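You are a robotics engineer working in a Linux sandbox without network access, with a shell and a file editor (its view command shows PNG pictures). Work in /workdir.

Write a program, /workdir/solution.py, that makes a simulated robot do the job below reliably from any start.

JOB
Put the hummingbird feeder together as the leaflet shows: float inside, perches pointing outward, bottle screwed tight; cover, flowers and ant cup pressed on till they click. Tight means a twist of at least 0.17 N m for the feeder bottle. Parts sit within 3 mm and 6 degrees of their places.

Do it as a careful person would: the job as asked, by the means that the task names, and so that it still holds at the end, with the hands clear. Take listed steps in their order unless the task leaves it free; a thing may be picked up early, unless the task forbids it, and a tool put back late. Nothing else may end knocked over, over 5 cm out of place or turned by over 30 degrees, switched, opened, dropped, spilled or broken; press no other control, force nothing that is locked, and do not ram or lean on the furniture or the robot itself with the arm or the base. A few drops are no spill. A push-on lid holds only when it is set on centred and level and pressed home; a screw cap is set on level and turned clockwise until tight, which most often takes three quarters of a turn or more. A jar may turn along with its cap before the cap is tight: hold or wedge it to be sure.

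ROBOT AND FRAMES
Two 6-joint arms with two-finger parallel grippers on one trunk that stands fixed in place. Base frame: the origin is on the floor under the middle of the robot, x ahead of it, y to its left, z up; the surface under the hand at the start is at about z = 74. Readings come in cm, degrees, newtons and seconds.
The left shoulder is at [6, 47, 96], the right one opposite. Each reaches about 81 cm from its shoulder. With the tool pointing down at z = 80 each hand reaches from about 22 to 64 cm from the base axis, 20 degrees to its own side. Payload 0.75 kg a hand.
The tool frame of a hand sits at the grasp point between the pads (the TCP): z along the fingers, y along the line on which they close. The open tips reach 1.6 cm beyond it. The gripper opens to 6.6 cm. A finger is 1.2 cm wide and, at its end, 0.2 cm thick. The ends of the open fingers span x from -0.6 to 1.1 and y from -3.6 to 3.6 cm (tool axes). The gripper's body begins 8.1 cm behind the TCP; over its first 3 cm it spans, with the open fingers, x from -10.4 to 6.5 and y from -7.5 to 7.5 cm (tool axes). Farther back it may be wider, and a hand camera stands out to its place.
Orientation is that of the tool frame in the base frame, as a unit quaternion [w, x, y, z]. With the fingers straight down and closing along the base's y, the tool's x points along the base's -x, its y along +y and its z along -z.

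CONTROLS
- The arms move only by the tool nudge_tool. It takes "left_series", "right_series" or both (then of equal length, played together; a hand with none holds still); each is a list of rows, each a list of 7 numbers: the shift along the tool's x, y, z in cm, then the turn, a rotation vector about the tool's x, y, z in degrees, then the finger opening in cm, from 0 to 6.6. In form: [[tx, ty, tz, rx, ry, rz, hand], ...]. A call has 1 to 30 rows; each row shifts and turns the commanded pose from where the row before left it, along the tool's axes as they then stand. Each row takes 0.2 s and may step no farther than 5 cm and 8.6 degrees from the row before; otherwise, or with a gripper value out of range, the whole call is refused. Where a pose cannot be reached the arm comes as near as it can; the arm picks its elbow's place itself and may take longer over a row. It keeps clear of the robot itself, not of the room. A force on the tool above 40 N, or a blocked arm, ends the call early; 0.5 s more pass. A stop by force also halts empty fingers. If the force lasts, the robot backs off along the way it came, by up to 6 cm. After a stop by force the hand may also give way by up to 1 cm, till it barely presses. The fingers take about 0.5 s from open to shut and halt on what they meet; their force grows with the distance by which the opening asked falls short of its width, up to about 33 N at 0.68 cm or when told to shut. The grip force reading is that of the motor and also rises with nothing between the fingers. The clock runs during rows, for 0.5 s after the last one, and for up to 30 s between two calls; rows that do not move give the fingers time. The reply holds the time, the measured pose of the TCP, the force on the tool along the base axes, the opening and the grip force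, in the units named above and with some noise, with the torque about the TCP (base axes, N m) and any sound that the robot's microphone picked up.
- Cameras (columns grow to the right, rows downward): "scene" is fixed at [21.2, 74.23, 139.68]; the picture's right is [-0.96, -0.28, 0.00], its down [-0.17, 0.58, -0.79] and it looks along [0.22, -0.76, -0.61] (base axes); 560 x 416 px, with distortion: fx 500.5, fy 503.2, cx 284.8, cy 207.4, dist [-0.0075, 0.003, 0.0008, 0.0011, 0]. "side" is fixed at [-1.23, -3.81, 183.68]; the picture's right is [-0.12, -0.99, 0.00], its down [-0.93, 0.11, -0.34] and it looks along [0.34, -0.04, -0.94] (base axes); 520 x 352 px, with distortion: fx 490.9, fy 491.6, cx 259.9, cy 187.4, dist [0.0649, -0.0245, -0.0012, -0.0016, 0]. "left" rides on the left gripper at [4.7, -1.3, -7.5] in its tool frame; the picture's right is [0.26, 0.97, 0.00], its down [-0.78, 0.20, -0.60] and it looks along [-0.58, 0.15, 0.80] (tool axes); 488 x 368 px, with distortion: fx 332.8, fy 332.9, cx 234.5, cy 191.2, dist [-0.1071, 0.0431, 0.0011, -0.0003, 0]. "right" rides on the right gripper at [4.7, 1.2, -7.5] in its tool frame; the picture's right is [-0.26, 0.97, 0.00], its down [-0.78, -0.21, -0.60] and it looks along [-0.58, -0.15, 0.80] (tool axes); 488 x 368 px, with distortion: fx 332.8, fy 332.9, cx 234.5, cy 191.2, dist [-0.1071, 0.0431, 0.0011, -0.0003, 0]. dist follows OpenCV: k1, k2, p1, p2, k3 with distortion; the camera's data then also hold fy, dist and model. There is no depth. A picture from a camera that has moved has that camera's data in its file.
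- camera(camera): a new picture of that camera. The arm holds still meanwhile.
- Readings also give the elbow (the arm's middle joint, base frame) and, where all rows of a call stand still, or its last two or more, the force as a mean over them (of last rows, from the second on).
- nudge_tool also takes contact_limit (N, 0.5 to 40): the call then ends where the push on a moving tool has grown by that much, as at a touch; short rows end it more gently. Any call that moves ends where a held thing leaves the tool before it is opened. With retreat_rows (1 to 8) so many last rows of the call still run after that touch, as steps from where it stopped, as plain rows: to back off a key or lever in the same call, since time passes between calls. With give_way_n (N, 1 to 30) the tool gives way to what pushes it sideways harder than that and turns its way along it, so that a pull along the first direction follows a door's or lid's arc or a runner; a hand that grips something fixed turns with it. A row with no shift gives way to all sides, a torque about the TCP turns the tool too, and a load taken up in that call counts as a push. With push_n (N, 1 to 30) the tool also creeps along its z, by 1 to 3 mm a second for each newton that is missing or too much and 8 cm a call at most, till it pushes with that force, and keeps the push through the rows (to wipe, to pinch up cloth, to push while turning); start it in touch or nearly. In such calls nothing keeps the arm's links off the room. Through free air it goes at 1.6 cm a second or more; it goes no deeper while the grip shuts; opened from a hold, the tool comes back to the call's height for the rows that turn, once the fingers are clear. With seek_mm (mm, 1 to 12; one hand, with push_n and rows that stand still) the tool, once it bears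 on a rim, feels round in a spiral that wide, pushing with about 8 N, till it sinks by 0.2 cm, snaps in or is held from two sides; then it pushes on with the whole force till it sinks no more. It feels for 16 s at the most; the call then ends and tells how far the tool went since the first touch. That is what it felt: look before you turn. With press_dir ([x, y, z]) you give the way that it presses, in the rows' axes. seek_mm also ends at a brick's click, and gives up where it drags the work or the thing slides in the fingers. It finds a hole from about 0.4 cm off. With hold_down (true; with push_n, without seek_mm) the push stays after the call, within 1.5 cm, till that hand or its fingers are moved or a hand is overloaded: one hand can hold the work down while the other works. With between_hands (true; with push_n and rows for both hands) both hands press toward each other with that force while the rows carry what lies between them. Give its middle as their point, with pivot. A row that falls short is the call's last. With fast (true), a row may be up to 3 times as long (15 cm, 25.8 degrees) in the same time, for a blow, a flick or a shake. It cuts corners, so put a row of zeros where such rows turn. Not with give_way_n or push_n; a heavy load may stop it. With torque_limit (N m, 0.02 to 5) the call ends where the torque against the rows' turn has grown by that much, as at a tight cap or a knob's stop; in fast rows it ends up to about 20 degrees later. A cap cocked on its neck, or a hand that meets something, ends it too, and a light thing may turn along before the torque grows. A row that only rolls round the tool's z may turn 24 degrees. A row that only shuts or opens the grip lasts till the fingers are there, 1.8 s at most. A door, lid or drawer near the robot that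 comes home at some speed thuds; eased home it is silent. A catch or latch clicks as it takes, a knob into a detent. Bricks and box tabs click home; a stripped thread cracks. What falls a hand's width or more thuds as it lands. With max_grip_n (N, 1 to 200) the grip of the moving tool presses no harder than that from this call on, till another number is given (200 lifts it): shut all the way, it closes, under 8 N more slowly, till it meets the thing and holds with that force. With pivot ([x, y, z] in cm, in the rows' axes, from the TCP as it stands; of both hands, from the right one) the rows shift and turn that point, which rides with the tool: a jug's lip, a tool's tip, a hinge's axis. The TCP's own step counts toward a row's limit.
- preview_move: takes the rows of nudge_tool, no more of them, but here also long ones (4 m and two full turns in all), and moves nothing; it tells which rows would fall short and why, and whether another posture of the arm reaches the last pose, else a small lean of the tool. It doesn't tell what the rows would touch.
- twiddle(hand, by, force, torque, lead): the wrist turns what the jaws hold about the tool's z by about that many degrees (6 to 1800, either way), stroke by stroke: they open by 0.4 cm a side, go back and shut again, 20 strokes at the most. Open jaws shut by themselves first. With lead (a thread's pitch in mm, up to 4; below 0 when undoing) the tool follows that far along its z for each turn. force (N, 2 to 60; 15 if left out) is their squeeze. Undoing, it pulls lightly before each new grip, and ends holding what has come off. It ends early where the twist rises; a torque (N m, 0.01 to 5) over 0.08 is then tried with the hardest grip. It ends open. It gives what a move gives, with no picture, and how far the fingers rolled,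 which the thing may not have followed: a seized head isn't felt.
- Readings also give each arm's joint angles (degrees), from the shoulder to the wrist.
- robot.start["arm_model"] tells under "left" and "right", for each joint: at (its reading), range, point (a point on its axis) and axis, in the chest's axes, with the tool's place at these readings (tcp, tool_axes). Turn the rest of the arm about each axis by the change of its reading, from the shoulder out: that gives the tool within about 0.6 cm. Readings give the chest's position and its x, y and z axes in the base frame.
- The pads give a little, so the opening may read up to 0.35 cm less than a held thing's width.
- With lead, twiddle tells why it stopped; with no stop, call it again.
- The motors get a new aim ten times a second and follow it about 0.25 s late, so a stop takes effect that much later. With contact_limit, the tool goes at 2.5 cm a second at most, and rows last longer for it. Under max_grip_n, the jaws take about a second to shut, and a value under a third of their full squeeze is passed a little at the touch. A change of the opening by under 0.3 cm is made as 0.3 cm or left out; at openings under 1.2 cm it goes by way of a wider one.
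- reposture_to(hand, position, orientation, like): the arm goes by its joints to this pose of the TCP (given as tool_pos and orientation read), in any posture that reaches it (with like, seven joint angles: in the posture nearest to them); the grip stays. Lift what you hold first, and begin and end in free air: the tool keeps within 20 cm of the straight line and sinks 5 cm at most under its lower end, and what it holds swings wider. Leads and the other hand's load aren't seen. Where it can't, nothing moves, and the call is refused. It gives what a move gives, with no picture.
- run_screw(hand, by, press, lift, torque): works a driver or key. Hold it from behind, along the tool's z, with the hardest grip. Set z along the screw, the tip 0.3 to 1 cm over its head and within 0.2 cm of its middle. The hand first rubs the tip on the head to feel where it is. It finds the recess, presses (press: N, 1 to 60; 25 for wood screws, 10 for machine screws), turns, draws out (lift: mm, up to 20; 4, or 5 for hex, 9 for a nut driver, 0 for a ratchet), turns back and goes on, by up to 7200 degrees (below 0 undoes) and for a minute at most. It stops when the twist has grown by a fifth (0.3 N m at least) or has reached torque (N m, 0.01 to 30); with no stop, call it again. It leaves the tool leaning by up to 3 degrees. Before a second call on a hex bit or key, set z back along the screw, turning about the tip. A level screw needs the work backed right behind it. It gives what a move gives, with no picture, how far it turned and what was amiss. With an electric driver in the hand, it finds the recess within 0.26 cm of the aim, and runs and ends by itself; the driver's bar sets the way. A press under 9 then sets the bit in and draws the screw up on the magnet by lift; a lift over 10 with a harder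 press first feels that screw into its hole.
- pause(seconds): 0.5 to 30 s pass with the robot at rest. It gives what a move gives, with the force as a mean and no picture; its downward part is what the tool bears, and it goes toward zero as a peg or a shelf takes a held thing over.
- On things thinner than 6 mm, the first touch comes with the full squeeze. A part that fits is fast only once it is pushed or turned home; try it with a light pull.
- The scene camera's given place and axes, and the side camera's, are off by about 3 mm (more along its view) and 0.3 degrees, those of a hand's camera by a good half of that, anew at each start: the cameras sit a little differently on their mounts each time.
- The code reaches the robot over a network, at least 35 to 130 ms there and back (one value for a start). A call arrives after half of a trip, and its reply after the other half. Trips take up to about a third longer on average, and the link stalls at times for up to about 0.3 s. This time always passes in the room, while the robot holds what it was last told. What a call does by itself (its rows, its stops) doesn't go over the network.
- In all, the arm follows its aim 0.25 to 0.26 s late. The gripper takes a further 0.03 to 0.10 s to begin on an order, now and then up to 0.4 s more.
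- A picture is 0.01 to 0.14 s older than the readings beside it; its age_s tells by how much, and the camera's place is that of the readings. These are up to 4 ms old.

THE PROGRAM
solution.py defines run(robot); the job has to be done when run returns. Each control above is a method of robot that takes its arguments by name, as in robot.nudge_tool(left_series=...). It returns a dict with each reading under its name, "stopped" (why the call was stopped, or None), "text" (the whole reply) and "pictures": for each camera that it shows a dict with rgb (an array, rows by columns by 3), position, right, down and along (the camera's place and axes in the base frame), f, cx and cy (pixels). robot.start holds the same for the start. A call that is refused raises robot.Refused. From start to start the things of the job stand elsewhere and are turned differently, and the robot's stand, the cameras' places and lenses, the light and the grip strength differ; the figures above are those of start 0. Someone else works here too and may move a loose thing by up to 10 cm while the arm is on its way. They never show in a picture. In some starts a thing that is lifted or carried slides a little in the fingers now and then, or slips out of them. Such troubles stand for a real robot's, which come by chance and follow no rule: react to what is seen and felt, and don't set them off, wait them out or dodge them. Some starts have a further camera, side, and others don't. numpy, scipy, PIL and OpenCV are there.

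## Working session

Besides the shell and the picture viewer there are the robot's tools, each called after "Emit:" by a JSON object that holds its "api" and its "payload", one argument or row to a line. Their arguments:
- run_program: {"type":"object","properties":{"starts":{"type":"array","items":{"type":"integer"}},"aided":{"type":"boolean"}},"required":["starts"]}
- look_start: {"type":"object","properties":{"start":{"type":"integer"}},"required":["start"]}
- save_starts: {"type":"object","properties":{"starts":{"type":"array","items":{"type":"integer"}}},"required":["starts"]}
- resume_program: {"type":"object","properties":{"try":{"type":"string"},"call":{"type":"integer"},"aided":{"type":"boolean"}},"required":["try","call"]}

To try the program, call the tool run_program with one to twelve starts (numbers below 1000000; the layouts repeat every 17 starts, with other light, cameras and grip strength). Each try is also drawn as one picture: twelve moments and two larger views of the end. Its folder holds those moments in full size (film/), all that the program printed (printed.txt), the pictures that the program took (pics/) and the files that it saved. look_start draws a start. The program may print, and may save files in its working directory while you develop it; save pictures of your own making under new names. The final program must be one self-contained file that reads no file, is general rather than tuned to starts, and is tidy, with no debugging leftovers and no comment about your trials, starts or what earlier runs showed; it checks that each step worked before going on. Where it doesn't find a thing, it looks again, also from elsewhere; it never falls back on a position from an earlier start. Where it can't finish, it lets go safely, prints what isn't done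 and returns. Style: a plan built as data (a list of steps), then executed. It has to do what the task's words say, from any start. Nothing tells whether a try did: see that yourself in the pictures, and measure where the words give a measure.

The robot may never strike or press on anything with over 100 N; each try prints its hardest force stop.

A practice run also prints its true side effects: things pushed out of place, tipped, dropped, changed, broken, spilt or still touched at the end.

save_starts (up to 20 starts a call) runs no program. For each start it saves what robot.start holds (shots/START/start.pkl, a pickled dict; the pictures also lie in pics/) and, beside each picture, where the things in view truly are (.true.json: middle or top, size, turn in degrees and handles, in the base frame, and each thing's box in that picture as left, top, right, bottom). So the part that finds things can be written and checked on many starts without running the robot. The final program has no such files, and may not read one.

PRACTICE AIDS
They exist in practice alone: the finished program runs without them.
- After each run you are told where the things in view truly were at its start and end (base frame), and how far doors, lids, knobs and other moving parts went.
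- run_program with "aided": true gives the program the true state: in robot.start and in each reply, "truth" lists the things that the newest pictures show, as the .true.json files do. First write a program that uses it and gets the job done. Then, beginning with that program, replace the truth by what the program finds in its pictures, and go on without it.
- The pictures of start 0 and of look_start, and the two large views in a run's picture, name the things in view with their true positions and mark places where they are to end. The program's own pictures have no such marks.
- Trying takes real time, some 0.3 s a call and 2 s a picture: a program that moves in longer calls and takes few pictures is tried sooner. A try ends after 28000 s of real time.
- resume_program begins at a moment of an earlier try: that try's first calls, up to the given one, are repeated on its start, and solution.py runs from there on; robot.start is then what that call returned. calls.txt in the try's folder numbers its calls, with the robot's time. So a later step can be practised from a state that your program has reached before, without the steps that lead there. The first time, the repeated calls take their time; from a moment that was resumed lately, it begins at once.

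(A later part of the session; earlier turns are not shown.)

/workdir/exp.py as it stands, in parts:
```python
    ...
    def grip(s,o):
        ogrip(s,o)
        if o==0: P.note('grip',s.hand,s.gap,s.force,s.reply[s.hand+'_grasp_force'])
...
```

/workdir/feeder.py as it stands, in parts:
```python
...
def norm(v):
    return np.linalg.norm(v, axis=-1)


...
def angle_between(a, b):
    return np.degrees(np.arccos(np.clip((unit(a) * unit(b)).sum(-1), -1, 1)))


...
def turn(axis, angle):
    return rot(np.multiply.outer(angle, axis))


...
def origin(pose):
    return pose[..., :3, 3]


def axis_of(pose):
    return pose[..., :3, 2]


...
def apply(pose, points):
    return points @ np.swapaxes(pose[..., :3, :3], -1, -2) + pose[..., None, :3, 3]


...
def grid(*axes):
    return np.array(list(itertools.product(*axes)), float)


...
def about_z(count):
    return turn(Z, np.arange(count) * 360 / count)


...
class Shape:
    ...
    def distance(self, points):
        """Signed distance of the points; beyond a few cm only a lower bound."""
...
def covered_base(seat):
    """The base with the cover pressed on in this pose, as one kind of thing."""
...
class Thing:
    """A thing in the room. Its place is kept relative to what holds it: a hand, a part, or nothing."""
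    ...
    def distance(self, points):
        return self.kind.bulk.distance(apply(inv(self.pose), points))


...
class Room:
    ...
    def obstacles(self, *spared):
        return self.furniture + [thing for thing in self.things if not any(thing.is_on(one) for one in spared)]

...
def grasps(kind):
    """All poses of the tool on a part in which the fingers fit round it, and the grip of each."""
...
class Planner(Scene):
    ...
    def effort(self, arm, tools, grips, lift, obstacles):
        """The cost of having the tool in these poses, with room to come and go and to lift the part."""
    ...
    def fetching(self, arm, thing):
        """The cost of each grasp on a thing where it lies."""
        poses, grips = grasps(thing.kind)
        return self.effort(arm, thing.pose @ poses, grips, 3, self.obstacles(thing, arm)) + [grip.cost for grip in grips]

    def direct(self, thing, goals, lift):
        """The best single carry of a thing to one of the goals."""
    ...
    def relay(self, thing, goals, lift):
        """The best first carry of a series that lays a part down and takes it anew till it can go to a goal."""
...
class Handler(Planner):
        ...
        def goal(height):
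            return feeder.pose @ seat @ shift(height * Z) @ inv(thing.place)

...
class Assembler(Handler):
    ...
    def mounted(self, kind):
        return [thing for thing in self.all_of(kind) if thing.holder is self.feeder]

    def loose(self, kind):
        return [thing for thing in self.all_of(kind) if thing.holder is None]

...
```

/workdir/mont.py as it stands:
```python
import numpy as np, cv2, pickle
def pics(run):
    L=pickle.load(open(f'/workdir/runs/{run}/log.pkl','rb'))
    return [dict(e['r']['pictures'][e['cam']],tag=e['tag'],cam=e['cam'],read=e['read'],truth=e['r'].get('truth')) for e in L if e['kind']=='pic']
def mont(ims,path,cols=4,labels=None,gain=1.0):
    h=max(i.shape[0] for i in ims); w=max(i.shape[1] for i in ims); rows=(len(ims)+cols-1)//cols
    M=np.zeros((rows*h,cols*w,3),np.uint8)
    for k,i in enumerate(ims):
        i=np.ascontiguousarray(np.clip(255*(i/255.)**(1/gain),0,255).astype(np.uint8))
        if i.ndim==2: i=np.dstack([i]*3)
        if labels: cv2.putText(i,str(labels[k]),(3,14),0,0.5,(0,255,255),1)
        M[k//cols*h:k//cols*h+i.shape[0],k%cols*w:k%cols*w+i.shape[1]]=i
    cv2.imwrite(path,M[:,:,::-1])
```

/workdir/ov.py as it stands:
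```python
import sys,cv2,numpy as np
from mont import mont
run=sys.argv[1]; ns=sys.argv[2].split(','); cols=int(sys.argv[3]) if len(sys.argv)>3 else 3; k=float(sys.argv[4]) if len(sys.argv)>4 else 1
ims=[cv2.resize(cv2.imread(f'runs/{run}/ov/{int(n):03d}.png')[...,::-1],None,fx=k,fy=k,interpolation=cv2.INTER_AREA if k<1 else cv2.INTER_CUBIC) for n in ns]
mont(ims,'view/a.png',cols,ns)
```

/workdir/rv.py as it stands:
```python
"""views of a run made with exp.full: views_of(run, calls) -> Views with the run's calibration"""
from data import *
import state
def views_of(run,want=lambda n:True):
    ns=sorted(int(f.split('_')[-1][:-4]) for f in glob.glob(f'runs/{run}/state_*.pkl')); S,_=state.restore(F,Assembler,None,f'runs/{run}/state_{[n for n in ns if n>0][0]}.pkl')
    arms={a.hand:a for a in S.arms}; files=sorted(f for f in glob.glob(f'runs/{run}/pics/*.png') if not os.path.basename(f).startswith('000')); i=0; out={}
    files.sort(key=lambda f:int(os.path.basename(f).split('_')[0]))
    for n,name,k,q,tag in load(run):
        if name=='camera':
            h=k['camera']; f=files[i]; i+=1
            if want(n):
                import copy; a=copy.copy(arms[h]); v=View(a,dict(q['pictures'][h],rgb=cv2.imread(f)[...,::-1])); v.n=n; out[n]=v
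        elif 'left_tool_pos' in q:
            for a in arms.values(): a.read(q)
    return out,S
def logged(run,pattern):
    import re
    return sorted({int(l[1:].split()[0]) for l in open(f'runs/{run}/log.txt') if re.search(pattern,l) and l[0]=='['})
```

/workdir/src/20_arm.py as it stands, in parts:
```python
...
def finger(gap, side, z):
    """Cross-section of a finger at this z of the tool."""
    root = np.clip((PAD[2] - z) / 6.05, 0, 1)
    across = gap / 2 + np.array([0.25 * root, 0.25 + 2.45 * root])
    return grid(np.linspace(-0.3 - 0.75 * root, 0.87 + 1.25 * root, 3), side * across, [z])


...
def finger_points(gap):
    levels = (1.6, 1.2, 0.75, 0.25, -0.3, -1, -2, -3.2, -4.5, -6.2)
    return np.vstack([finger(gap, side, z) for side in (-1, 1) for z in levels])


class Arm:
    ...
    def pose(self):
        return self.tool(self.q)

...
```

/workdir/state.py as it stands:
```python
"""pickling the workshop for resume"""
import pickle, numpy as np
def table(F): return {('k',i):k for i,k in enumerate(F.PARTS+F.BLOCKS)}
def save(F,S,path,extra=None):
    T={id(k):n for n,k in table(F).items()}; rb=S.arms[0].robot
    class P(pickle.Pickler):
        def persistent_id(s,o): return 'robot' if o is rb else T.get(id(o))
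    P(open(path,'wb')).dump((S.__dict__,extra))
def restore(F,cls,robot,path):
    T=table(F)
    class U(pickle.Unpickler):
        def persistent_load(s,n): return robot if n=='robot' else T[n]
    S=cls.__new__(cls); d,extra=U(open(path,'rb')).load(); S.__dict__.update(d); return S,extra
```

Emit:
{"api": "run_program", "payload": {
  "starts": [0,2,3,6,8,9,12,13],
  "aided": true
}}

```text
start 0: the program ran to its end; ended at 1203 s after 906 calls; force stops 0; side effects: none; picture: runs/019_start0/film.png
truly, at the start (base frame, cm): feeder base middle [45.8, -6.9, 75.3], turned -83.0 degrees; feeder float middle [41.9, 9.2, 74.9], turned 128.0 degrees; feeder perch middle [31.2, -39.0, 74.5], turned -101.0 degrees; feeder perch middle [37.9, -20.2, 74.5], turned 6.0 degrees; feeder perch middle [50.9, -55.8, 74.5], turned -142.0 degrees; feeder perch middle [32.6, -3.4, 74.5], turned 55.0 degrees; feeder cover middle [41.9, 23.2, 75.5], turned 104.0 degrees; feeder flower middle [48.9, 35.3, 75.2], turned 138.0 degrees; feeder flower middle [59.0, 25.7, 75.2], turned 126.0 degrees; feeder flower middle [30.3, 4.8, 75.2], turned 102.0 degrees; feeder flower middle [33.2, 12.2, 75.2], turned -74.0 degrees; feeder bottle middle [54.4, -22.3, 80.3], turned -103.0 degrees; ant cup middle [56.1, -32.6, 75.9], turned 24.0 degrees; perch block middle [38.5, -33.0, 74.9], turned -90.0 degrees; bottle block middle [54.4, -22.3, 74.9], turned -103.0 degrees; flower block middle [53.5, 19.0, 74.8], turned -90.0 degrees
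truly, at the end (base frame, cm): feeder base middle [44.8, -7.2, 75.3], turned 156.0 degrees; feeder float middle [44.7, -7.2, 75.3], turned 66.0 degrees; feeder perch middle [41.2, -15.3, 75.8], turned -114.0 degrees; feeder perch middle [52.9, -10.8, 75.8], turned -24.0 degrees; feeder perch middle [48.4, 0.9, 75.8], turned 67.0 degrees; feeder perch middle [36.6, -3.6, 75.8], turned 156.0 degrees; feeder cover middle [44.8, -7.2, 77.5], turned -117.0 degrees; feeder flower middle [42.9, -11.0, 77.5], turned 64.0 degrees; feeder flower middle [46.8, -3.4, 77.5], turned 10.0 degrees; feeder flower middle [48.7, -9.1, 77.5], turned 44.0 degrees; feeder flower middle [40.9, -5.3, 77.5], turned -134.0 degrees; feeder bottle middle [44.8, -7.2, 83.5], turned -150.0 degrees; ant cup middle [44.8, -7.2, 90.8], turned 47.0 degrees; perch block middle [38.5, -33.0, 74.9], turned -90.0 degrees
FAILED check the feeder

start 2: the program ran to its end; ended at 1853 s after 1504 calls; force stops 0; side effects: hum perch on the floor; picture: runs/019_start2/film.png
truly, at the start (base frame, cm): feeder base middle [37.4, 5.3, 75.3], turned -41.0 degrees; feeder float middle [26.9, 22.0, 74.9], turned 103.0 degrees; feeder perch middle [40.2, -13.2, 74.5], turned 153.0 degrees; feeder perch middle [26.5, -42.9, 74.5], turned -131.0 degrees; feeder perch middle [25.3, -23.2, 74.5], turned -164.0 degrees; feeder perch middle [25.5, -16.7, 74.5], turned -143.0 degrees; feeder cover middle [35.4, 36.1, 75.5], turned 20.0 degrees; feeder flower middle [59.1, 37.5, 75.2], turned -178.0 degrees; feeder flower middle [57.1, 33.1, 75.2], turned 2.0 degrees; feeder flower middle [37.0, 49.0, 75.2], turned -70.0 degrees; feeder flower middle [37.4, 22.8, 75.2], turned 157.0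 degrees; feeder bottle middle [56.5, -25.8, 76.6], turned 93.0 degrees; ant cup middle [42.2, -25.0, 75.9], turned -108.0 degrees; bottle block middle [47.5, -16.0, 74.9], turned -90.0 degrees; perch block middle [33.5, -23.0, 74.9], turned -90.0 degrees; flower block middle [48.5, 29.0, 74.8], turned -90.0 degrees
truly, at the end (base frame, cm): feeder base middle [29.8, 0.0, 75.3], turned 153.0 degrees; feeder float middle [29.9, -0.1, 75.3], turned 120.0 degrees; feeder perch middle [25.8, -8.0, 75.8], turned -116.0 degrees; feeder perch middle [33.8, 8.0, 75.8], turned 64.0 degrees; feeder perch middle [37.8, -4.0, 75.8], turned -27.0 degrees; feeder perch middle [16.7, 37.4, 1.1], turned 6.0 degrees; feeder cover middle [29.8, 0.0, 77.5], turned -117.0 degrees; feeder flower middle [27.9, -3.9, 77.5], turned -26.0 degrees; feeder flower middle [26.0, 1.8, 77.5], turned -99.0 degrees; feeder flower middle [33.7, -1.9, 77.5], turned 45.0 degrees; feeder flower middle [31.7, 3.8, 77.5], turned -153.0 degrees; feeder bottle middle [29.8, 0.0, 83.5], turned 100.0 degrees; ant cup middle [29.8, 0.0, 90.8], turned 53.0 degrees; perch block middle [33.5, -23.0, 74.9], turned -90.0 degrees; flower block middle [48.5, 29.0, 74.8], turned -90.0 degrees
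FAILED check the feeder

start 3: the program ran to its end; ended at 406 s after 304 calls; force stops 0; side effects: none; picture: runs/019_start3/film.png
truly, at the start (base frame, cm): feeder base middle [27.8, 12.6, 75.3], turned 1.0 degrees; feeder float middle [29.3, 37.2, 74.9], turned 129.0 degrees; feeder perch middle [21.7, -19.2, 74.5], turned -53.0 degrees; feeder perch middle [55.5, -17.0, 74.5], turned -7.0 degrees; feeder perch middle [46.9, -27.9, 74.5], turned -38.0 degrees; feeder perch middle [39.5, -28.6, 74.5], turned -76.0 degrees; feeder cover middle [28.5, 48.8, 75.5], turned 169.0 degrees; feeder flower middle [45.6, 24.6, 75.2], turned -152.0 degrees; feeder flower middle [37.1, 34.9, 75.2], turned -82.0 degrees; feeder flower middle [22.1, 24.1, 75.2], turned 88.0 degrees; feeder flower middle [36.0, 24.7, 75.2], turned 11.0 degrees; feeder bottle middle [42.1, -7.7, 80.3], turned -118.0 degrees; ant cup middle [44.5, -17.7, 75.9], turned 115.0 degrees; perch block middle [28.5, -13.0, 74.9], turned -90.0 degrees; bottle block middle [42.1, -7.7, 74.9], turned -118.0 degrees; flower block middle [43.5, 39.0, 74.8], turned -90.0 degrees
truly, at the end (base frame, cm): feeder base middle [30.3, 6.4, 75.3], turned -121.0 degrees; feeder float middle [30.3, 6.4, 75.3], turned 35.0 degrees; feeder perch middle [21.7, -19.2, 74.5], turned -53.0 degrees; feeder perch middle [55.5, -17.0, 74.5], turned -7.0 degrees; feeder perch middle [46.9, -27.9, 74.5], turned -38.0 degrees; feeder perch middle [39.5, -28.6, 74.5], turned -76.0 degrees; feeder cover middle [30.3, 6.4, 77.5], turned 60.0 degrees; feeder flower middle [28.2, 2.6, 77.5], turned -30.0 degrees; feeder flower middle [32.4, 10.2, 77.5], turned 114.0 degrees; feeder flower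 middle [34.0, 4.2, 77.5], turned -137.0 degrees; feeder flower middle [36.0, 24.7, 75.2], turned 11.0 degrees; feeder bottle middle [42.1, -7.7, 80.3], turned -118.0 degrees; ant cup middle [44.5, -17.7, 75.9], turned 115.0 degrees; flower block middle [43.5, 39.0, 74.8], turned -90.0 degrees
FAILED press flower 4 on

start 6: the program ran to its end; ended at 1057 s after 876 calls; force stops 0; side effects: none; picture: runs/019_start6/film.png
truly, at the start (base frame, cm): feeder base middle [35.4, -2.6, 75.3], turned -44.0 degrees; feeder float middle [28.2, 24.0, 74.9], turned -13.0 degrees; feeder perch middle [57.5, -25.1, 74.5], turned 6.0 degrees; feeder perch middle [33.6, -45.9, 74.5], turned -98.0 degrees; feeder perch middle [26.7, -18.7, 74.5], turned 174.0 degrees; feeder perch middle [25.7, -40.5, 74.5], turned -120.0 degrees; feeder cover middle [34.7, 36.8, 75.5], turned -164.0 degrees; feeder flower middle [46.2, 37.9, 75.2], turned 45.0 degrees; feeder flower middle [37.6, 14.0, 75.2], turned -71.0 degrees; feeder flower middle [51.7, 11.7, 75.2], turned -112.0 degrees; feeder flower middle [51.8, 3.9, 75.2], turned 110.0 degrees; feeder bottle middle [62.3, -37.2, 76.6], turned -41.0 degrees; ant cup middle [63.9, -27.1, 75.9], turned -175.0 degrees; perch block middle [33.5, -28.0, 74.9], turned -90.0 degrees; bottle block middle [47.5, -21.0, 74.9], turned -90.0 degrees; flower block middle [48.5, 24.0, 74.8], turned -90.0 degrees
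truly, at the end (base frame, cm): feeder base middle [30.1, 0.0, 75.3], turned 150.0 degrees; feeder float middle [30.0, 0.1, 75.3], turned -165.0 degrees; feeder perch middle [42.3, 1.1, 75.1], turned 142.0 degrees; feeder perch middle [22.3, 4.5, 75.8], turned 150.0 degrees; feeder perch middle [26.1, 12.7, 75.1], turned 144.0 degrees; feeder perch middle [37.7, -4.5, 75.8], turned -31.0 degrees; feeder cover middle [30.1, 0.0, 77.5], turned 149.0 degrees; feeder flower middle [33.8, -2.2, 77.5], turned 5.0 degrees; feeder flower middle [32.3, 3.8, 77.5], turned 60.0 degrees; feeder flower middle [26.3, 2.3, 77.5], turned 114.0 degrees; feeder flower middle [27.9, -3.6, 77.5], turned 42.0 degrees; feeder bottle middle [62.3, -37.2, 76.6], turned -41.0 degrees; ant cup middle [63.9, -27.1, 75.9], turned -175.0 degrees; perch block middle [33.5, -28.0, 74.9], turned -90.0 degrees
FAILED set perch 3 in, pointing outward

start 8: the program ran to its end; ended at 654 s after 522 calls; force stops 0; side effects: none; picture: runs/019_start8/film.png
truly, at the start (base frame, cm): feeder base middle [41.1, 2.2, 75.3], turned 107.0 degrees; feeder float middle [45.8, 16.4, 74.9], turned 2.0 degrees; feeder perch middle [56.7, 11.2, 74.5], turned 68.0 degrees; feeder perch middle [29.5, -17.9, 75.5], turned -52.0 degrees; feeder perch middle [40.1, -40.4, 74.5], turned 15.0 degrees; feeder perch middle [55.7, -24.3, 74.5], turned 150.0 degrees; feeder cover middle [34.9, 30.4, 75.5], turned -85.0 degrees; feeder flower middle [33.7, 18.0, 75.2], turned 107.0 degrees; feeder flower middle [35.7, 43.8, 75.2], turned -4.0 degrees; feeder flower middle [44.9, 35.3, 75.2], turned -63.0 degrees; feeder flower middle [63.8, 43.9, 75.2], turned -117.0 degrees; feeder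 bottle middle [57.5, -4.9, 76.6], turned 70.0 degrees; ant cup middle [59.2, -34.1, 75.9], turned 161.0 degrees; flower block middle [53.5, 29.0, 74.8], turned -90.0 degrees; perch block middle [36.4, -22.7, 74.9], turned -89.0 degrees; bottle block middle [52.5, -16.0, 74.9], turned -90.0 degrees
truly, at the end (base frame, cm): feeder base middle [35.5, 1.2, 75.3], turned -33.0 degrees; feeder float middle [35.5, 1.1, 75.3], turned 34.0 degrees; feeder perch middle [43.0, -3.7, 75.8], turned -33.0 degrees; feeder perch middle [29.5, -17.9, 75.5], turned -52.0 degrees; feeder perch middle [28.1, 6.0, 75.8], turned 148.0 degrees; feeder perch middle [30.6, -6.3, 75.8], turned -123.0 degrees; feeder cover middle [35.5, 1.2, 77.5], turned -123.0 degrees; feeder flower middle [33.2, -2.5, 77.5], turned -33.0 degrees; feeder flower middle [32.0, 3.6, 77.5], turned 21.0 degrees; feeder flower middle [37.8, 4.7, 77.5], turned -159.0 degrees; feeder flower middle [39.0, -1.2, 77.5], turned -159.0 degrees; feeder bottle middle [57.5, -4.9, 76.6], turned 70.0 degrees; ant cup middle [59.2, -34.1, 75.9], turned 161.0 degrees; perch block middle [36.4, -22.7, 74.9], turned -89.0 degrees; flower block middle [53.5, 29.0, 74.8], turned -90.0 degrees
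FAILED set perch 4 in, pointing outward

start 9: the program ran to its end; ended at 485 s after 337 calls; force stops 0; side effects: none; picture: runs/019_start9/film.png
truly, at the start (base frame, cm): feeder base middle [40.2, 19.8, 75.3], turned -92.0 degrees; feeder float middle [46.2, 61.9, 74.9], turned 80.0 degrees; feeder perch middle [58.2, -9.3, 74.5], turned 98.0 degrees; feeder perch middle [27.6, -11.6, 75.3], turned -17.0 degrees; feeder perch middle [27.0, 5.0, 74.5], turned -91.0 degrees; feeder perch middle [40.7, -11.3, 74.5], turned 139.0 degrees; feeder cover middle [38.0, 50.1, 75.5], turned -177.0 degrees; feeder flower middle [33.2, 36.1, 75.2], turned -61.0 degrees; feeder flower middle [63.0, 45.2, 75.2], turned -115.0 degrees; feeder flower middle [27.4, 18.2, 75.2], turned 38.0 degrees; feeder flower middle [52.5, 24.9, 75.2], turned 61.0 degrees; feeder bottle middle [44.1, 0.8, 80.3], turned -74.0 degrees; ant cup middle [51.5, -15.8, 75.9], turned 176.0 degrees; perch block middle [31.2, -9.6, 74.9], turned -105.0 degrees; bottle block middle [44.1, 0.8, 74.9], turned -74.0 degrees; flower block middle [48.5, 44.0, 74.8], turned -90.0 degrees
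truly, at the end (base frame, cm): feeder base middle [40.5, 19.6, 75.3], turned -93.0 degrees; feeder float middle [40.5, 19.6, 75.3], turned 109.0 degrees; feeder perch middle [58.2, -9.3, 74.5], turned 98.0 degrees; feeder perch middle [27.6, -11.6, 75.3], turned -17.0 degrees; feeder perch middle [40.0, 10.7, 75.8], turned -93.0 degrees; feeder perch middle [41.0, 28.5, 75.8], turned 88.0 degrees; feeder cover middle [40.5, 19.6, 77.5], turned 176.0 degrees; feeder flower middle [44.8, 19.2, 77.5], turned -59.0 degrees; feeder flower middle [36.1, 19.9, 77.5], turned 140.0 degrees; feeder flower middle [40.1, 15.3, 77.5], turned 158.0 degrees; feeder flower middle [40.7, 23.9, 77.5], turned 122.0 degrees; feeder bottle middle [44.1, 0.8, 80.3], turned -74.0 degrees; ant cup middle [51.5, -15.8, 75.9], turned 176.0 degrees; flower block middle [48.5, 44.0, 74.8], turned -90.0 degrees
FAILED set perch 3 in, pointing outward

start 12: the program ran to its end; ended at 1998 s after 1643 calls; force stops 0; side effects: none; picture: runs/019_start12/film.png
truly, at the start (base frame, cm): feeder base middle [50.4, 1.0, 75.3], turned 21.0 degrees; feeder float middle [37.9, 20.1, 74.9], turned -156.0 degrees; feeder perch middle [36.0, -3.9, 74.5], turned 97.0 degrees; feeder perch middle [75.8, -27.9, 74.5], turned -8.0 degrees; feeder perch middle [37.0, -40.4, 74.5], turned -144.0 degrees; feeder perch middle [37.2, -15.3, 74.5], turned 7.0 degrees; feeder cover middle [43.8, 41.5, 75.5], turned 44.0 degrees; feeder flower middle [51.4, 27.9, 75.2], turned 165.0 degrees; feeder flower middle [54.7, 16.9, 75.2], turned -77.0 degrees; feeder flower middle [60.5, 41.6, 75.2], turned 127.0 degrees; feeder flower middle [52.9, 21.6, 75.2], turned -24.0 degrees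; feeder bottle middle [49.5, -42.4, 76.6], turned 159.0 degrees; ant cup middle [53.1, -29.4, 75.9], turned 95.0 degrees; perch block middle [43.5, -23.0, 74.9], turned -90.0 degrees; bottle block middle [57.5, -16.0, 74.9], turned -90.0 degrees; flower block middle [58.5, 29.0, 74.8], turned -90.0 degrees
truly, at the end (base frame, cm): feeder base middle [35.4, -52.6, 75.3], turned -153.0 degrees; feeder float middle [35.5, -52.6, 75.3], turned -18.0 degrees; feeder perch middle [27.5, -56.7, 75.8], turned -153.0 degrees; feeder perch middle [39.6, -60.5, 75.8], turned -62.0 degrees; feeder perch middle [43.3, -48.4, 75.8], turned 28.0 degrees; feeder perch middle [31.3, -44.6, 75.8], turned 117.0 degrees; feeder cover middle [35.4, -52.6, 77.5], turned -62.0 degrees; feeder flower middle [37.4, -56.3, 77.5], turned 82.0 degrees; feeder flower middle [39.2, -50.6, 77.5], turned -98.0 degrees; feeder flower middle [33.3, -48.8, 77.5], turned -152.0 degrees; feeder flower middle [31.6, -54.5, 77.5], turned 137.0 degrees; feeder bottle middle [35.4, -52.6, 83.5], turned -114.0 degrees; ant cup middle [35.4, -52.6, 90.8], turned 137.0 degrees; perch block middle [43.5, -23.0, 74.9], turned -90.0 degrees
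FAILED check the feeder

start 13: the program ran to its end; ended at 670 s after 553 calls; force stops 0; side effects: none; picture: runs/019_start13/film.png
truly, at the start (base frame, cm): feeder base middle [29.9, 0.7, 75.3], turned 114.0 degrees; feeder float middle [45.3, 10.7, 74.9], turned -96.0 degrees; feeder perch middle [40.7, -38.8, 74.5], turned 24.0 degrees; feeder perch middle [22.5, -24.1, 74.5], turned -88.0 degrees; feeder perch middle [23.0, -36.9, 74.5], turned 3.0 degrees; feeder perch middle [43.7, -30.2, 74.5], turned 171.0 degrees; feeder cover middle [32.9, 24.1, 75.5], turned 172.0 degrees; feeder flower middle [27.1, 45.8, 75.2], turned -110.0 degrees; feeder flower middle [21.9, 21.3, 75.2], turned 124.0 degrees; feeder flower middle [41.2, 41.8, 75.2], turned 88.0 degrees; feeder flower middle [46.1, 5.0, 75.2], turned 46.0 degrees; feeder bottle middle [46.4, -4.7, 76.6], turned -152.0 degrees; ant cup middle [62.2, -26.1, 75.9], turned 89.0 degrees; flower block middle [43.5, 29.0, 74.8], turned -90.0 degrees; bottle block middle [42.5, -16.0, 74.9], turned -90.0 degrees; perch block middle [28.5, -23.0, 74.9], turned -90.0 degrees
truly, at the end (base frame, cm): feeder base middle [28.4, 2.9, 75.3], turned 126.0 degrees; feeder float middle [28.4, 2.9, 75.3], turned -65.0 degrees; feeder perch middle [21.2, -2.4, 75.8], turned -144.0 degrees; feeder perch middle [40.2, 1.6, 75.1], turned -57.0 degrees; feeder perch middle [35.6, 8.1, 75.8], turned 36.0 degrees; feeder perch middle [23.2, 10.1, 75.8], turned 127.0 degrees; feeder cover middle [28.4, 2.9, 77.5], turned -144.0 degrees; feeder flower middle [31.0, -0.6, 77.5], turned 0.0 degrees; feeder flower middle [24.9, 0.4, 77.5], turned -180.0 degrees; feeder flower middle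 [25.9, 6.4, 77.5], turned 90.0 degrees; feeder flower middle [31.9, 5.3, 77.5], turned -90.0 degrees; feeder bottle middle [46.4, -4.7, 76.6], turned -152.0 degrees; ant cup middle [62.2, -26.1, 75.9], turned 89.0 degrees; flower block middle [43.5, 29.0, 74.8], turned -90.0 degrees; perch block middle [28.5, -23.0, 74.9], turned -90.0 degrees
FAILED set perch 4 in, pointing outward
```

```bash
cd /workdir; cat > lg.sh <<'E'
#!/bin/sh
# lg.sh run from to [pattern] [width]
awk -v a=$2 -v b=$3 '{n=substr($1,2)+0; if ($0 ~ /^\[/) ok=(n>=a && n<=b); if (ok) print}' runs/$1/log.txt | grep -E "${4:-.}" | sed -E 's/ cpu=[0-9]+//; s/  +/ /g; s/\[ /[/g; s/ \]/]/g' | cut -c1-${5:-150}
E
chmod +x lg.sh; for s in 0 2 3 6 8 9 12 13; do echo "== $s"; ./lg.sh 019_start$s 0 9999 "PRINT|STROKE|FAIL" 100 | sed -E 's/ t=[0-9]+\] PRINT//' | awk '{k=$0; sub(/^\[[0-9]+/,"",k); if (k!=last) printf "%s;", $0; last=k} END{print ""}'; done
```

```text
== 0
[183 the left arm cannot reach that far;[608 the perch does not go home;[784 t=1030] STROKE 288 0.00 z 82.97;[796 t=1054] STROKE 288 0.00 z 83.06;[810 t=1082] STROKE 288 0.00 z 82.88;[834 t=1111] STROKE 34 0.27 z 83.66;[881 no hand can bring the perch to its place;[905 t=1190] FAILED;
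== 2
[389 the perch does not go home;[1005 t=1178] STROKE 288 0.00 z 83.41;[1016 t=1202] STROKE 288 0.00 z 82.99;[1027 t=1223] STROKE 288 0.00 z 83.08;[1045 t=1247] STROKE 30 0.27 z 83.68;[1224 the perch does not sit in its place;[1249 the perch is not where it was;[1291 no perch is to be seen;[1503 t=1850] FAILED;
== 3
[81 the fingers missed the float;[162 the left arm was stopped: stopped in row 8 (left hand): the held thing left the to;[303 no hand can bring the flower to its place;[303 t=390] FAILED;
== 6
[390 the perch does not go home;[875 no hand can bring the perch to its place;[875 t=1041] FAILED;
== 8
[484 the perch does not go home;[520 no hand can bring the perch to its place;[520 t=642] FAILED;
== 9
[336 no hand can bring the perch to its place;[336 t=471] FAILED;
== 12
[433 the perch does not go home;[1214 t=1418] STROKE 288 0.00 z 83.47;[1225 t=1439] STROKE 289 0.00 z 83.40;[1235 t=1460] STROKE 288 0.00 z 83.58;[1270 t=1498] STROKE 70 0.27 z 83.71;[1339 the perch is not where it was;[1382 no perch is to be seen;[1642 t=1996] FAILED;
== 13
[371 the perch does not go home;[540 the right arm cannot reach that far;[551 no hand can bring the perch to its place;[551 t=659] FAILED;
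```

```bash
cd /workdir; for s in 0 2 6 8 9 12 13; do echo "== $s"; ./lg.sh 019_start$s 0 9999 "STEP|SINK|MOVE.*perch" 90 | awk '/STEP/{printf "\n%s ", $4} /MOVE/{printf "<%s %s,%s%s> ", $7,$11,$12,($9==0.4?" rod":"")} /SINK/{printf "%s ", $4}' | sed -n '2,18p' | grep -v '^[0-9]* $' | tr '\n' '|'; echo; done;  ./lg.sh 019_start6 300 392 "SINK|ERR|MOVE" 260 | head -30
```

```text
== 0
1 0.15 |2 -0.06 0.14 -0.23 |4 -0.05 |5 -0.21 |6 0.85 -0.05 |7 0.09 0.08 -0.01 |9 <right 13,25> 0.11 |10 <right 13,25> 0.54 0.45 0.48 0.54 1.50 <right 23,15> 0.04 |11 <right 23,15> 0.01 |12 <right 18,20> 0.14 |13 -0.07 |15 0.08 |16 <left 17,17 rod> |
== 2
1 0.07 |2 -0.01 |4 0.06 |5 -0.01 |6 -0.12 |7 -0.16 |9 <right 23,15> -0.00 |10 <right 8,30> 0.79 0.85 0.86 0.90 0.94 <right 8,30> 0.75 0.80 0.80 0.85 0.89 <right 24,15> -0.00 |11 <right 3,35> 1.09 1.09 1.08 1.03 1.01 <left 12,25> 0.47 0.53 0.59 0.55 0.63 <left 23,15> 0.01 |12 <left 7,30> 0.52 0.55 0.60 0.69 0.77 <left 23,15> 0.04 |13 0.04 |15 0.09 |16 <left 47,47 rod> 0.61 1.19 1.25 0.14 |
== 6
1 0.20 |2 0.06 |4 0.09 |5 -0.21 |6 -0.03 |7 -0.04 |9 <right 13,25> 0.48 0.62 0.61 0.86 0.65 <right 18,20> 0.24 |10 <right 8,30> 1.07 1.10 1.13 1.65 1.66 <right 8,30> 1.08 1.59 1.07 1.09 1.67 <right 13,25> 1.57 0.60 0.97 0.82 1.07 <right 22,15> 1.56 0.06 |
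== 8
1 0.12 |2 0.08 |4 -0.02 |5 0.07 |6 -0.07 |7 0.00 |9 <right 23,15> 0.00 |10 <right 23,15> 1.39 -0.13 |11 <left 24,17 rod> 1.12 1.10 1.10 1.13 1.08 <left 13,25> 0.35 |
== 9
1 0.12 |2 -0.06 |4 -0.03 |5 -0.03 |6 -0.17 |7 -0.04 |9 <left 8,30> 0.09 |10 <left 38,0> -0.09 |
== 12
1 0.12 |2 -0.06 |4 -0.06 |5 -0.06 |6 0.02 |7 -0.15 |9 <right 8,30> 0.57 0.70 1.69 1.95 0.86 <right 7,30> 0.88 1.03 1.07 1.06 1.71 <right 7,30> 0.95 1.00 1.05 1.07 1.09 <right 7,30> 1.02 0.88 0.85 0.78 0.87 <right 7,30> 1.01 1.09 1.11 1.08 1.06 <right 8,30> 0.59 1.03 0.62 0.72 0.80 <right 24,15> 0.11 |10 <right 18,20> 0.08 |11 <right 18,20> 0.19 |12 <right 57,35> <right 23,15> -0.04 |13 1.09 0.03 |15 0.12 |
== 13
1 0.14 |2 -0.01 |4 -0.15 |5 -0.23 |6 -0.07 |7 -0.12 |9 <right 13,25> 0.74 1.63 1.60 0.99 1.02 <right 23,15> 0.06 |10 <right 23,15> -0.01 |11 <right 23,15> 0.05 |12 <right 28,23 rod> 0.70 0.59 |
[300 t=419] measure_held perch 0.71/116 [-0.01 0.01 -0. -0.33 -0.41 -0.18] ERR [0.9 -0.1 0.1] tilt 1/2
[300 t=419] locate feeder False [0. 0. -0.09 -0.03 -0. -0.] score 0.89 share 0.80 pts 8 ERR [0.8 -0. 0.] tilt 0/0
[313 t=432] SINK 0.48 snapped 0 0:0.07,-0.06,1.66/1 0:-0.05,-0.14,1.16/2 0:-0.05,-0.04,0.79/2 0:0.04,0.12,0.61/7 0:0.06,0.13,0.54/6 0:0.04,0.13,0.51/6 3:0.04,0.14,0.48/9 0:0.02,0.13,0.47/5
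[316 t=435] measure_held perch 0.97/155 [-0.01 -0.02 0.02 -0.34 -0.03 -0.2] ERR [0.9 -0.2 0.1] tilt 7/7
[316 t=435] locate feeder True [0.05 -0.11 0.07 -0.01 -0.04 0.3] score 0.97 share 0.97 pts 205 ERR [0.9 -0.2 0.1] tilt 0/0
[319 t=438] measure_held perch 0.78/126 [0.01 -0. -0.02 -0.32 -0.35 0.1] ERR [0.9 -0.1 0.1] tilt 1/1
[319 t=438] locate feeder False [0. 0. -0.07 0.01 0.04 0.] score 0.99 share 1.00 pts 20 ERR [0.9 -0.2 0.] tilt 0/0
[330 t=449] SINK 0.62 snapped 0 0:-0.11,0.07,1.81/0 0:-0.08,-0.02,1.57/1 0:-0.04,-0.02,1.33/1 0:-0.02,-0.00,1.11/1 0:-0.05,0.02,0.90/5 0:-0.04,0.06,0.78/4 0:-0.04,0.06,0.68/4 0:-0.04,0.06,0.64/5 1:-0.03,0.09,0.62/9 0:-0.03,0.09,0.60/5
[333 t=452] measure_held perch 0.69/112 [0. -0. 0.03 -0.22 0.19 -0.19] ERR [1. -0.1 0.] tilt 0/1
[333 t=452] locate feeder True [-0.08 -0.11 0.11 -0.03 -0.03 -0.51] score 0.93 share 0.94 pts 144 ERR [0.9 -0.2 0.1] tilt 0/0
[336 t=455] measure_held perch 0.69/112 [-0.01 0.05 -0. -0.3 -0.14 0.13] ERR [1. -0. 0.2] tilt 0/0
[336 t=455] locate feeder False [0. 0. -0.11 0.03 0.03 -0.] score 1.00 share 1.00 pts 13 ERR [0.9 -0.2 0.] tilt 0/0
[347 t=466] SINK 0.61 snapped 0 0:-0.06,0.01,1.75/1 0:-0.04,0.02,1.49/1 0:0.02,0.05,1.23/0 0:-0.08,0.00,0.98/2 0:-0.04,0.06,0.78/5 0:-0.02,0.11,0.68/7 0:0.02,0.17,0.66/5 3:0.07,0.19,0.61/9 0:0.07,0.19,0.59/6
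[350 t=469] measure_held perch 0.94/154 [0.01 -0.01 0.01 -0.28 -0.16 0.01] ERR [1. -0.2 0.2] tilt 5/6
[350 t=469] locate feeder True [-0.09 -0.1 0.07 0.03 -0.05 -0.88] score 0.95 share 0.95 pts 163 ERR [0.9 -0.2 0.1] tilt 0/0
[353 t=472] measure_held perch 0.71/116 [0. 0. 0.01 0.18 0.17 -0.05] ERR [1. -0.1 0.2] tilt 0/0
[353 t=472] locate feeder False [0. 0. -0.07 -0.03 0.05 -0.] score 1.00 share 1.00 pts 4 ERR [0.9 -0.2 0.] tilt 0/0
[366 t=485] SINK 0.86 snapped 0 0:0.02,0.00,1.89/0 0:0.10,0.09,1.81/1 0:0.20,0.20,1.80/0 1:0.12,0.16,1.70/3 1:0.12,0.16,1.70/4 1:0.10,0.11,1.66/2 1:0.15,0.18,1.61/3 1:0.04,-0.04,1.23/0 1:-0.01,-0.11,1.02/2 1:0.00,-0.06,0.94/8 1:0.03,-0.02,0.91/7 5:0.09,0.09,0.
[369 t=489] measure_held perch 0.89/144 [0.03 -0.03 0.01 -0.15 -0.11 -0.01] ERR [1. -0.3 0.1] tilt 10/10
[369 t=489] locate feeder True [0.12 -0.15 0.08 0.09 0.08 -1.03] score 0.92 share 0.88 pts 230 ERR [0.9 -0.2 0.1] tilt 0/0
[372 t=492] measure_held perch 0.82/134 [-0.06 -0.02 0. -0.28 -0.16 -0.1] ERR [0.9 -0.1 0.2] tilt 0/1
[372 t=492] locate feeder False [0. 0. -0.08 -0.09 -0.08 0.] score 1.00 share 1.00 pts 11 ERR [0.9 -0.2 0.] tilt 0/0
[389 t=508] SINK 0.65 snapped 0 0:-0.05,-0.05,1.62/2 0:-0.04,-0.04,1.62/2 1:-0.05,-0.04,1.44/1 1:-0.14,-0.08,1.13/2 1:-0.07,0.04,1.02/2 1:-0.03,0.07,0.96/4 3:-0.02,0.07,0.87/5 3:-0.03,0.08,0.81/7 3:-0.03,0.08,0.78/7 6:-0.01,0.13,0.70/12 6:-0.01,0.12,0.65/11 0:
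```

```bash
cd /workdir; cat > h3.py <<'E'
from rv import *
def dense(gap):
    P=[]
    for side in(-1,1):
        for z in np.arange(1.6,-6.2,-.1):
            c=finger(gap,side,z); P.append(grid(np.linspace(c[:,0].min(),c[:,0].max(),12),np.linspace(c[:,1].min(),c[:,1].max(),6),[z]))
    return np.vstack(P)
poses,grips=grasps(PERCH); seat=PERCH_IN_LUG.seats[0]; fs=COVER_ON_BASE.seats[0]@FLOWER_IN_COVER.seats[0]; fe=Thing(covered_base(COVER_ON_BASE.seats[0]),np.eye(4))
for p,g in zip(poses,grips):
    T=seat@p; lean=np.degrees(np.arctan2(-T[0,2],-T[2,2]))
    if g.width>1 and -46<lean<1:
        print('lean %.0f camera %s'%(lean,'out' if T[0,0]>0 else 'in'),'feeder %.2f'%fe.distance(apply(T,dense(1.3))).min(),'flower dense',np.array([Thing(FLOWER,fs@turn(Z,s)).distance(apply(T,dense(1.3))).min() for s in (0,18,36,54)]),'sparse open',np.array([Thing(FLOWER,fs@turn(Z,s)).distance(apply(T,finger_points(2.6))).min() for s in (0,18,36,54)]))
E
python h3.py; python ov.py 019_start6 316,319,333,336 2
```

```text
lean -45 camera in feeder -0.14 flower dense [-0.16 -0.17 -0.17 -0.17] sparse open [0.46 0.41 0.48 0.42]
lean -45 camera out feeder -0.14 flower dense [-0.16 -0.17 -0.17 -0.17] sparse open [0.33 0.35 0.31 0.35]
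lean -40 camera in feeder -0.15 flower dense [-0.17 -0.17 -0.17 -0.17] sparse open [0.29 0.28 0.38 0.29]
lean -40 camera out feeder -0.07 flower dense [-0.17 -0.17 -0.17 -0.17] sparse open [0.21 0.27 0.42 0.26]
lean -35 camera in feeder -0.11 flower dense [-0.16 -0.16 -0.16 -0.16] sparse open [0.18 0.23 0.38 0.23]
lean -35 camera out feeder -0.01 flower dense [-0.16 -0.16 -0.16 -0.16] sparse open [0.27 0.3  0.43 0.3 ]
lean -30 camera in feeder -0.01 flower dense [-0.17 -0.17 -0.17 -0.17] sparse open [0.24 0.27 0.43 0.28]
lean -30 camera out feeder 0.00 flower dense [ 0.05 -0.05 -0.1  -0.06] sparse open [0.36 0.35 0.46 0.34]
lean -25 camera in feeder 0.02 flower dense [ 0.03 -0.07 -0.11 -0.08] sparse open [0.31 0.33 0.44 0.32]
lean -25 camera out feeder 0.03 flower dense [0.29 0.13 0.08 0.14] sparse open [0.54 0.5  0.54 0.5 ]
lean -20 camera in feeder 0.05 flower dense [0.27 0.11 0.07 0.12] sparse open [0.56 0.52 0.58 0.53]
lean -20 camera out feeder 0.05 flower dense [0.41 0.31 0.28 0.31] sparse open [0.77 0.72 0.75 0.72]
lean -15 camera in feeder 0.09 flower dense [0.39 0.29 0.26 0.29] sparse open [0.8  0.76 0.78 0.75]
lean -15 camera out feeder 0.09 flower dense [0.57 0.48 0.49 0.49] sparse open [1.01 0.95 0.95 0.94]
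lean -10 camera in feeder 0.13 flower dense [0.56 0.46 0.47 0.47] sparse open [1.04 0.97 0.92 0.97]
lean -10 camera out feeder 0.13 flower dense [0.74 0.66 0.69 0.66] sparse open [1.27 1.15 1.11 1.15]
lean -5 camera in feeder 0.17 flower dense [0.72 0.64 0.67 0.64] sparse open [1.25 1.11 1.06 1.1 ]
lean -5 camera out feeder 0.17 flower dense [0.92 0.88 0.91 0.87] sparse open [1.41 1.28 1.24 1.28]
lean -0 camera in feeder 0.22 flower dense [0.9  0.85 0.89 0.84] sparse open [1.37 1.25 1.21 1.24]
lean -0 camera out feeder 0.22 flower dense [1.13 1.08 1.12 1.07] sparse open [1.53 1.41 1.38 1.42]
```

View /workdir/view/a.png

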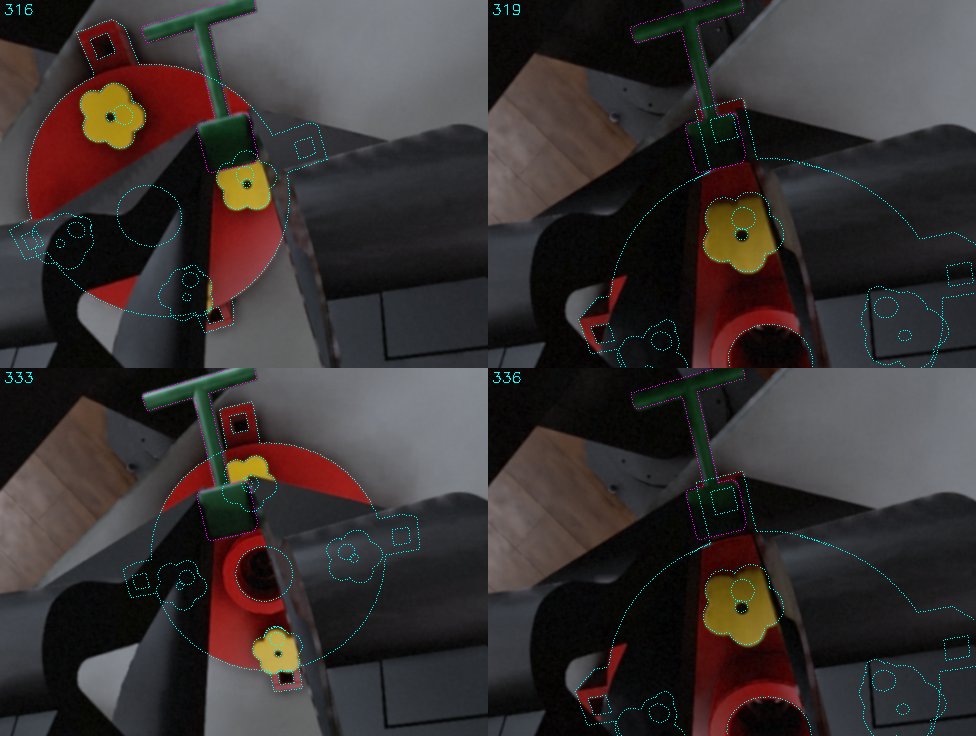

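```bash
cd /workdir; ./lg.sh 019_start3 150 304 "STEP|MOVE|PRINT|locate flower|send" 170 | uniq -f2 | cut -c1-170 | awk 'NR<8 || NR>22' | head -30; echo; ./lg.sh 019_start9 300 340 "STEP|MOVE|PRINT|locate perch" 170 | uniq -f2| tail -8; grep -h found runs/019_start9/log.txt | cut -c1-400; echo;  ./lg.sh 019_start13 470 560 "MOVE|PRINT|perch|SINK" 170 | uniq -f2| tail -22
```

```text
[152 t=212] STEP 2 press the cover on
[152 t=212] MOVE next_move 0.3 cover left w 3.9 tilts 7 7 from [28.29 48.75 75.6] up [0. 0. 1.] to [27.8 12.49 76.01] 
[162 t=228] send left 19 {} gap 0.0 F [-1.8, 0.5, 0.6] T [0.02, -0.07, -0.01] {'stopped': 'stopped in row 8 (left hand): the held thing left the tool; the commanded pose 
[162 t=228] PRINT the left arm was stopped: stopped in row 8 (left hand): the held thing left the tool; the commanded pose is now the measured one
[165 t=230] MOVE next_move 0.1 cover left w 3.9 tilts 7 7 from [31.55 40.03 75.62] up [0. 0. 1.] to [27.8 12.49 76.01] 
[200 t=270] STEP 3 stand the feeder where the flowers reach it
[200 t=270] MOVE better_site -6.8 feeder left w 3.9 tilts 0 0 from [27.94 12.27 76.64] up [-0. 0. 1.] to [30. 6.6 74.] 

[305 t=428] STEP 10 set perch 2 in, pointing outward
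[305 t=428] MOVE next_move 3.1 perch left w 1.3 tilts 38 0 from [40.72 -10.89 74.56] up [-0.61 0. 0.79] to [40.62 27.6 76.57] 
[307 t=434] locate perch True [0.16 -0.01 -0.02 0.26 0.03 -0.09] score 0.88 share 0.83 pts 120 ERR [0.2 0.4 0.1] tilt 38/38
[310 t=437] locate perch True [-0.01 -0.02 -0.05 0.04 -0.2 -0.03] score 0.88 share 0.84 pts 248 ERR [0.2 0.4 0.] tilt 38/38
[336 t=471] STEP 11 set perch 3 in, pointing outward
[336 t=471] PRINT no hand can bring the perch to its place
[71 t=130 cpu=8] found [('bas', 40.0, 20.0), ('cov', 38.0, 51.0), ('bot', 44.0, 1.0), ('ant', 52.0, -15.0), ('flo', 27.0, 18.0), ('flo', 52.0, 25.0), ('flo', 33.0, 37.0), ('flo', 63.0, 46.0), ('per', 27.0, 5.0), ('per', 58.0, -9.0), ('per', 41.0, -11.0), ('per', 28.0, -12.0), ('flo', 46.0, 63.0), ('blo', 48.0, 44.0), ('blo', 44.0, 1.0), ('blo', 31.0, -9.0)]

[470 t=568] SINK 0.05 snapped 0 0:0.04,0.15,2.07/2 1:-0.02,-0.11,1.78/0 1:-0.12,-0.22,1.44/10 1:-0.12,-0.21,1.44/8 1:-0.12,-0.18,1.44/10 1:-0.11,-0.14,1.44/10 1:-0.10,-0.
[473 t=571] sits perch 0.88 [0. 0. 0. -0. -0. -0.] share 0.93 pts 118 ERR [-0.2 -0.2 0.] tilt 0/0
[473 t=571] STEP 12 set perch 4 in, pointing outward
[473 t=571] MOVE next_move 6.8 perch right w 0.4 tilts 28 23 from [22.13 -23.86 74.56] up [-0.61 0. 0.79] to [32.82 -5.58 76.57] 
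[475 t=576] locate perch True [0. 0. -0.01 0.08 -0.24 -0.31] score 0.90 share 0.89 pts 134 ERR [-0.4 0.3 0.1] tilt 38/38
[478 t=578] locate perch True [0.01 0.01 -0. -0.06 -0.57 -0.48] score 0.89 share 0.86 pts 280 ERR [-0.4 0.3 0.1] tilt 38/38
[482 t=582] measure_held perch 1.00/103 [-0.09 -0.01 0.02 -0.23 -0.06 0.] ERR [-0.4 0.1 0.1] tilt 37/37
[484 t=586] measure_held perch 0.99/102 [0.01 -0.05 0.01 -0.09 -0.07 0.04] ERR [-0.5 0.2 0.1] tilt 10/10
[487 t=589] measure_held perch 0.99/101 [0.02 0.01 -0. 0.06 0.08 0.2] ERR [-0.4 0.2 0.1] tilt 1/1
[505 t=606] SINK 0.70 snapped 0 0:0.14,-0.08,1.50/9 0:0.26,-0.03,1.43/10 0:0.43,-0.03,1.32/9 0:0.46,-0.03,1.28/10 1:0.46,-0.04,1.28/9 1:0.46,-0.04,1.27/8 1:0.48,-0.04,1.2
[508 t=609] measure_held perch 0.95/98 [-0.14 0. 0.04 0.14 -0.53 3.61] ERR [-0.6 0.3 0.1] tilt 5/10
[512 t=618] measure_held perch 0.90/92 [-0.05 -0.06 -0.01 0.33 -0.19 1.07] ERR [-0.7 0.2 0.1] tilt 10/20
[515 t=621] measure_held perch 0.97/99 [-0.04 -0.03 0. 0.29 -0.2 0.18] ERR [-0.8 0.2 0.1] tilt 0/14
[533 t=638] SINK 0.59 snapped 0 0:-0.03,-0.19,1.64/8 0:-0.04,-0.25,1.55/11 0:0.01,-0.15,1.56/12 1:0.02,-0.08,1.58/6 1:0.02,-0.07,1.56/11 1:0.03,-0.03,1.55/11 1:-0.15,-0.2
[536 t=641] measure_held perch 0.28/29 [0. 0. 0. 0. -0. 0.] ERR [-1.3 -0.1 -0.7] tilt 16/70
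[539 t=644] measure_held perch 0.30/31 [0. 0. 0. -0. 0. 0.] ERR [-1.3 -0.3 -0.4] tilt 0/55
[540 t=645] PRINT the right arm cannot reach that far
[544 t=650] measure_held perch 0.30/31 [0. 0. 0. -0. 0. -0.] ERR [-1.2 0.3 -0.7] tilt 34/79
[549 t=655] locate perch True [-1.04 0.52 -1.19 11.76 -99.97 -14.2] score 0.74 share 0.69 pts 61 ERR [-0.4 0.2 0.1] tilt 90/90
[551 t=659] locate perch True [0.06 0.05 -0.01 1.01 0.55 -0.45] score 0.72 share 0.63 pts 127 ERR [-0.3 0.2 0.1] tilt 90/90
[551 t=659] PRINT no hand can bring the perch to its place
```

```bash
cd /workdir; cat > h4.py <<'E'
from rv import *
import time
def trouble(run,n): return state.restore(F,Assembler,None,f'runs/{run}/trouble_{n}.pkl')[0]
def goals_for(S,joint):
    seats=S.cover_seat@joint.seats if joint.on_cover else joint.seats
    seats=[s for s in seats if all(norm(origin(s)-origin(p.place))>1 for p in S.mounted(joint.kind))]
    return (S.feeder.pose@np.array(seats)[:,None]@about_z(joint.spins)).reshape(-1,4,4)
tl=lambda T:round(angle_between(axis_of(T),-Z))
def desc(m): return '%.1f '%m.cost+(f'{m.arm.hand} w{m.grip.width} tilts {tl(m.thing.pose@m.grasp)},{tl(m.goal@m.grasp)} to {origin(m.goal)} up {m.goal[2,:3]}' if m.arm else '')
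if __name__=='__main__':
  for run,n,joint in (('019_start3',303,FLOWER_IN_COVER),('019_start9',336,PERCH_IN_LUG),('019_start8',520,PERCH_IN_LUG),('019_start6',875,PERCH_IN_LUG),('019_start13',551,PERCH_IN_LUG)):
    S=trouble(run,n); goals=goals_for(S,joint); poses,grips=grasps(joint.kind); print(run,'feeder',origin(S.feeder.pose))
    for t in S.loose(joint.kind):
        print('  ',t.centre,'up',t.pose[2,:3],'fetch',[S.fetching(a,t).min().round(1) for a in S.arms],'seat',[S.effort(a,goals[:,None]@poses,grips,joint.depth+2.3,S.obstacles(t,a)).min(1).reshape(-1,joint.spins).min(1) for a in S.arms],'| direct',desc(S.direct(t,goals,joint.depth+2.3)),'| relay',desc(S.relay(t,goals,joint.depth+2.3)))
E
python h4.py
```

```text
019_start3 feeder [30.18  6.5  74.06]
   [36.82 24.78 75.24] up [-0. -0. -1.] fetch [np.float64(inf), np.float64(inf)] seat [array([0.12]), array([0.36])] | direct inf  | relay inf 
019_start9 feeder [40.32 19.98 74.03]
   [58.19 -8.83 74.56] up [-0.61 -0.    0.79] fetch [np.float64(inf), np.float64(inf)] seat [array([0.18, 0.18]), array([inf, inf])] | direct inf  | relay inf 
   [ 28.26 -11.88  75.55] up [ 0.  0. -1.] fetch [np.float64(inf), np.float64(inf)] seat [array([0.18, 0.18]), array([inf, inf])] | direct inf  | relay inf 
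019_start8 feeder [35.1   1.11 73.94]
   [ 29.25 -17.94  75.55] up [-0.  0. -1.] fetch [np.float64(inf), np.float64(1.0)] seat [array([0.21]), array([1.84])] | direct inf  | relay inf 
019_start6 feeder [31.06 -0.01 74.07]
   [27.1  12.6  75.17] up [ 0.25 -0.97 -0.02] fetch [np.float64(inf), np.float64(inf)] seat [array([0.42, 0.26]), array([0.26, 0.79])] | direct inf  | relay inf 
   [43.27  0.82 74.92] up [ 0.2  -0.98 -0.  ] fetch [np.float64(inf), np.float64(inf)] seat [array([0.42, 0.26]), array([0.26, 0.79])] | direct inf  | relay inf 
019_start13 feeder [27.99  3.05 74.  ]
   [39.88  1.81 75.21] up [ 0.27  0.96 -0.  ] fetch [np.float64(inf), np.float64(inf)] seat [array([0.46]), array([0.23])] | direct inf  | relay inf 
```

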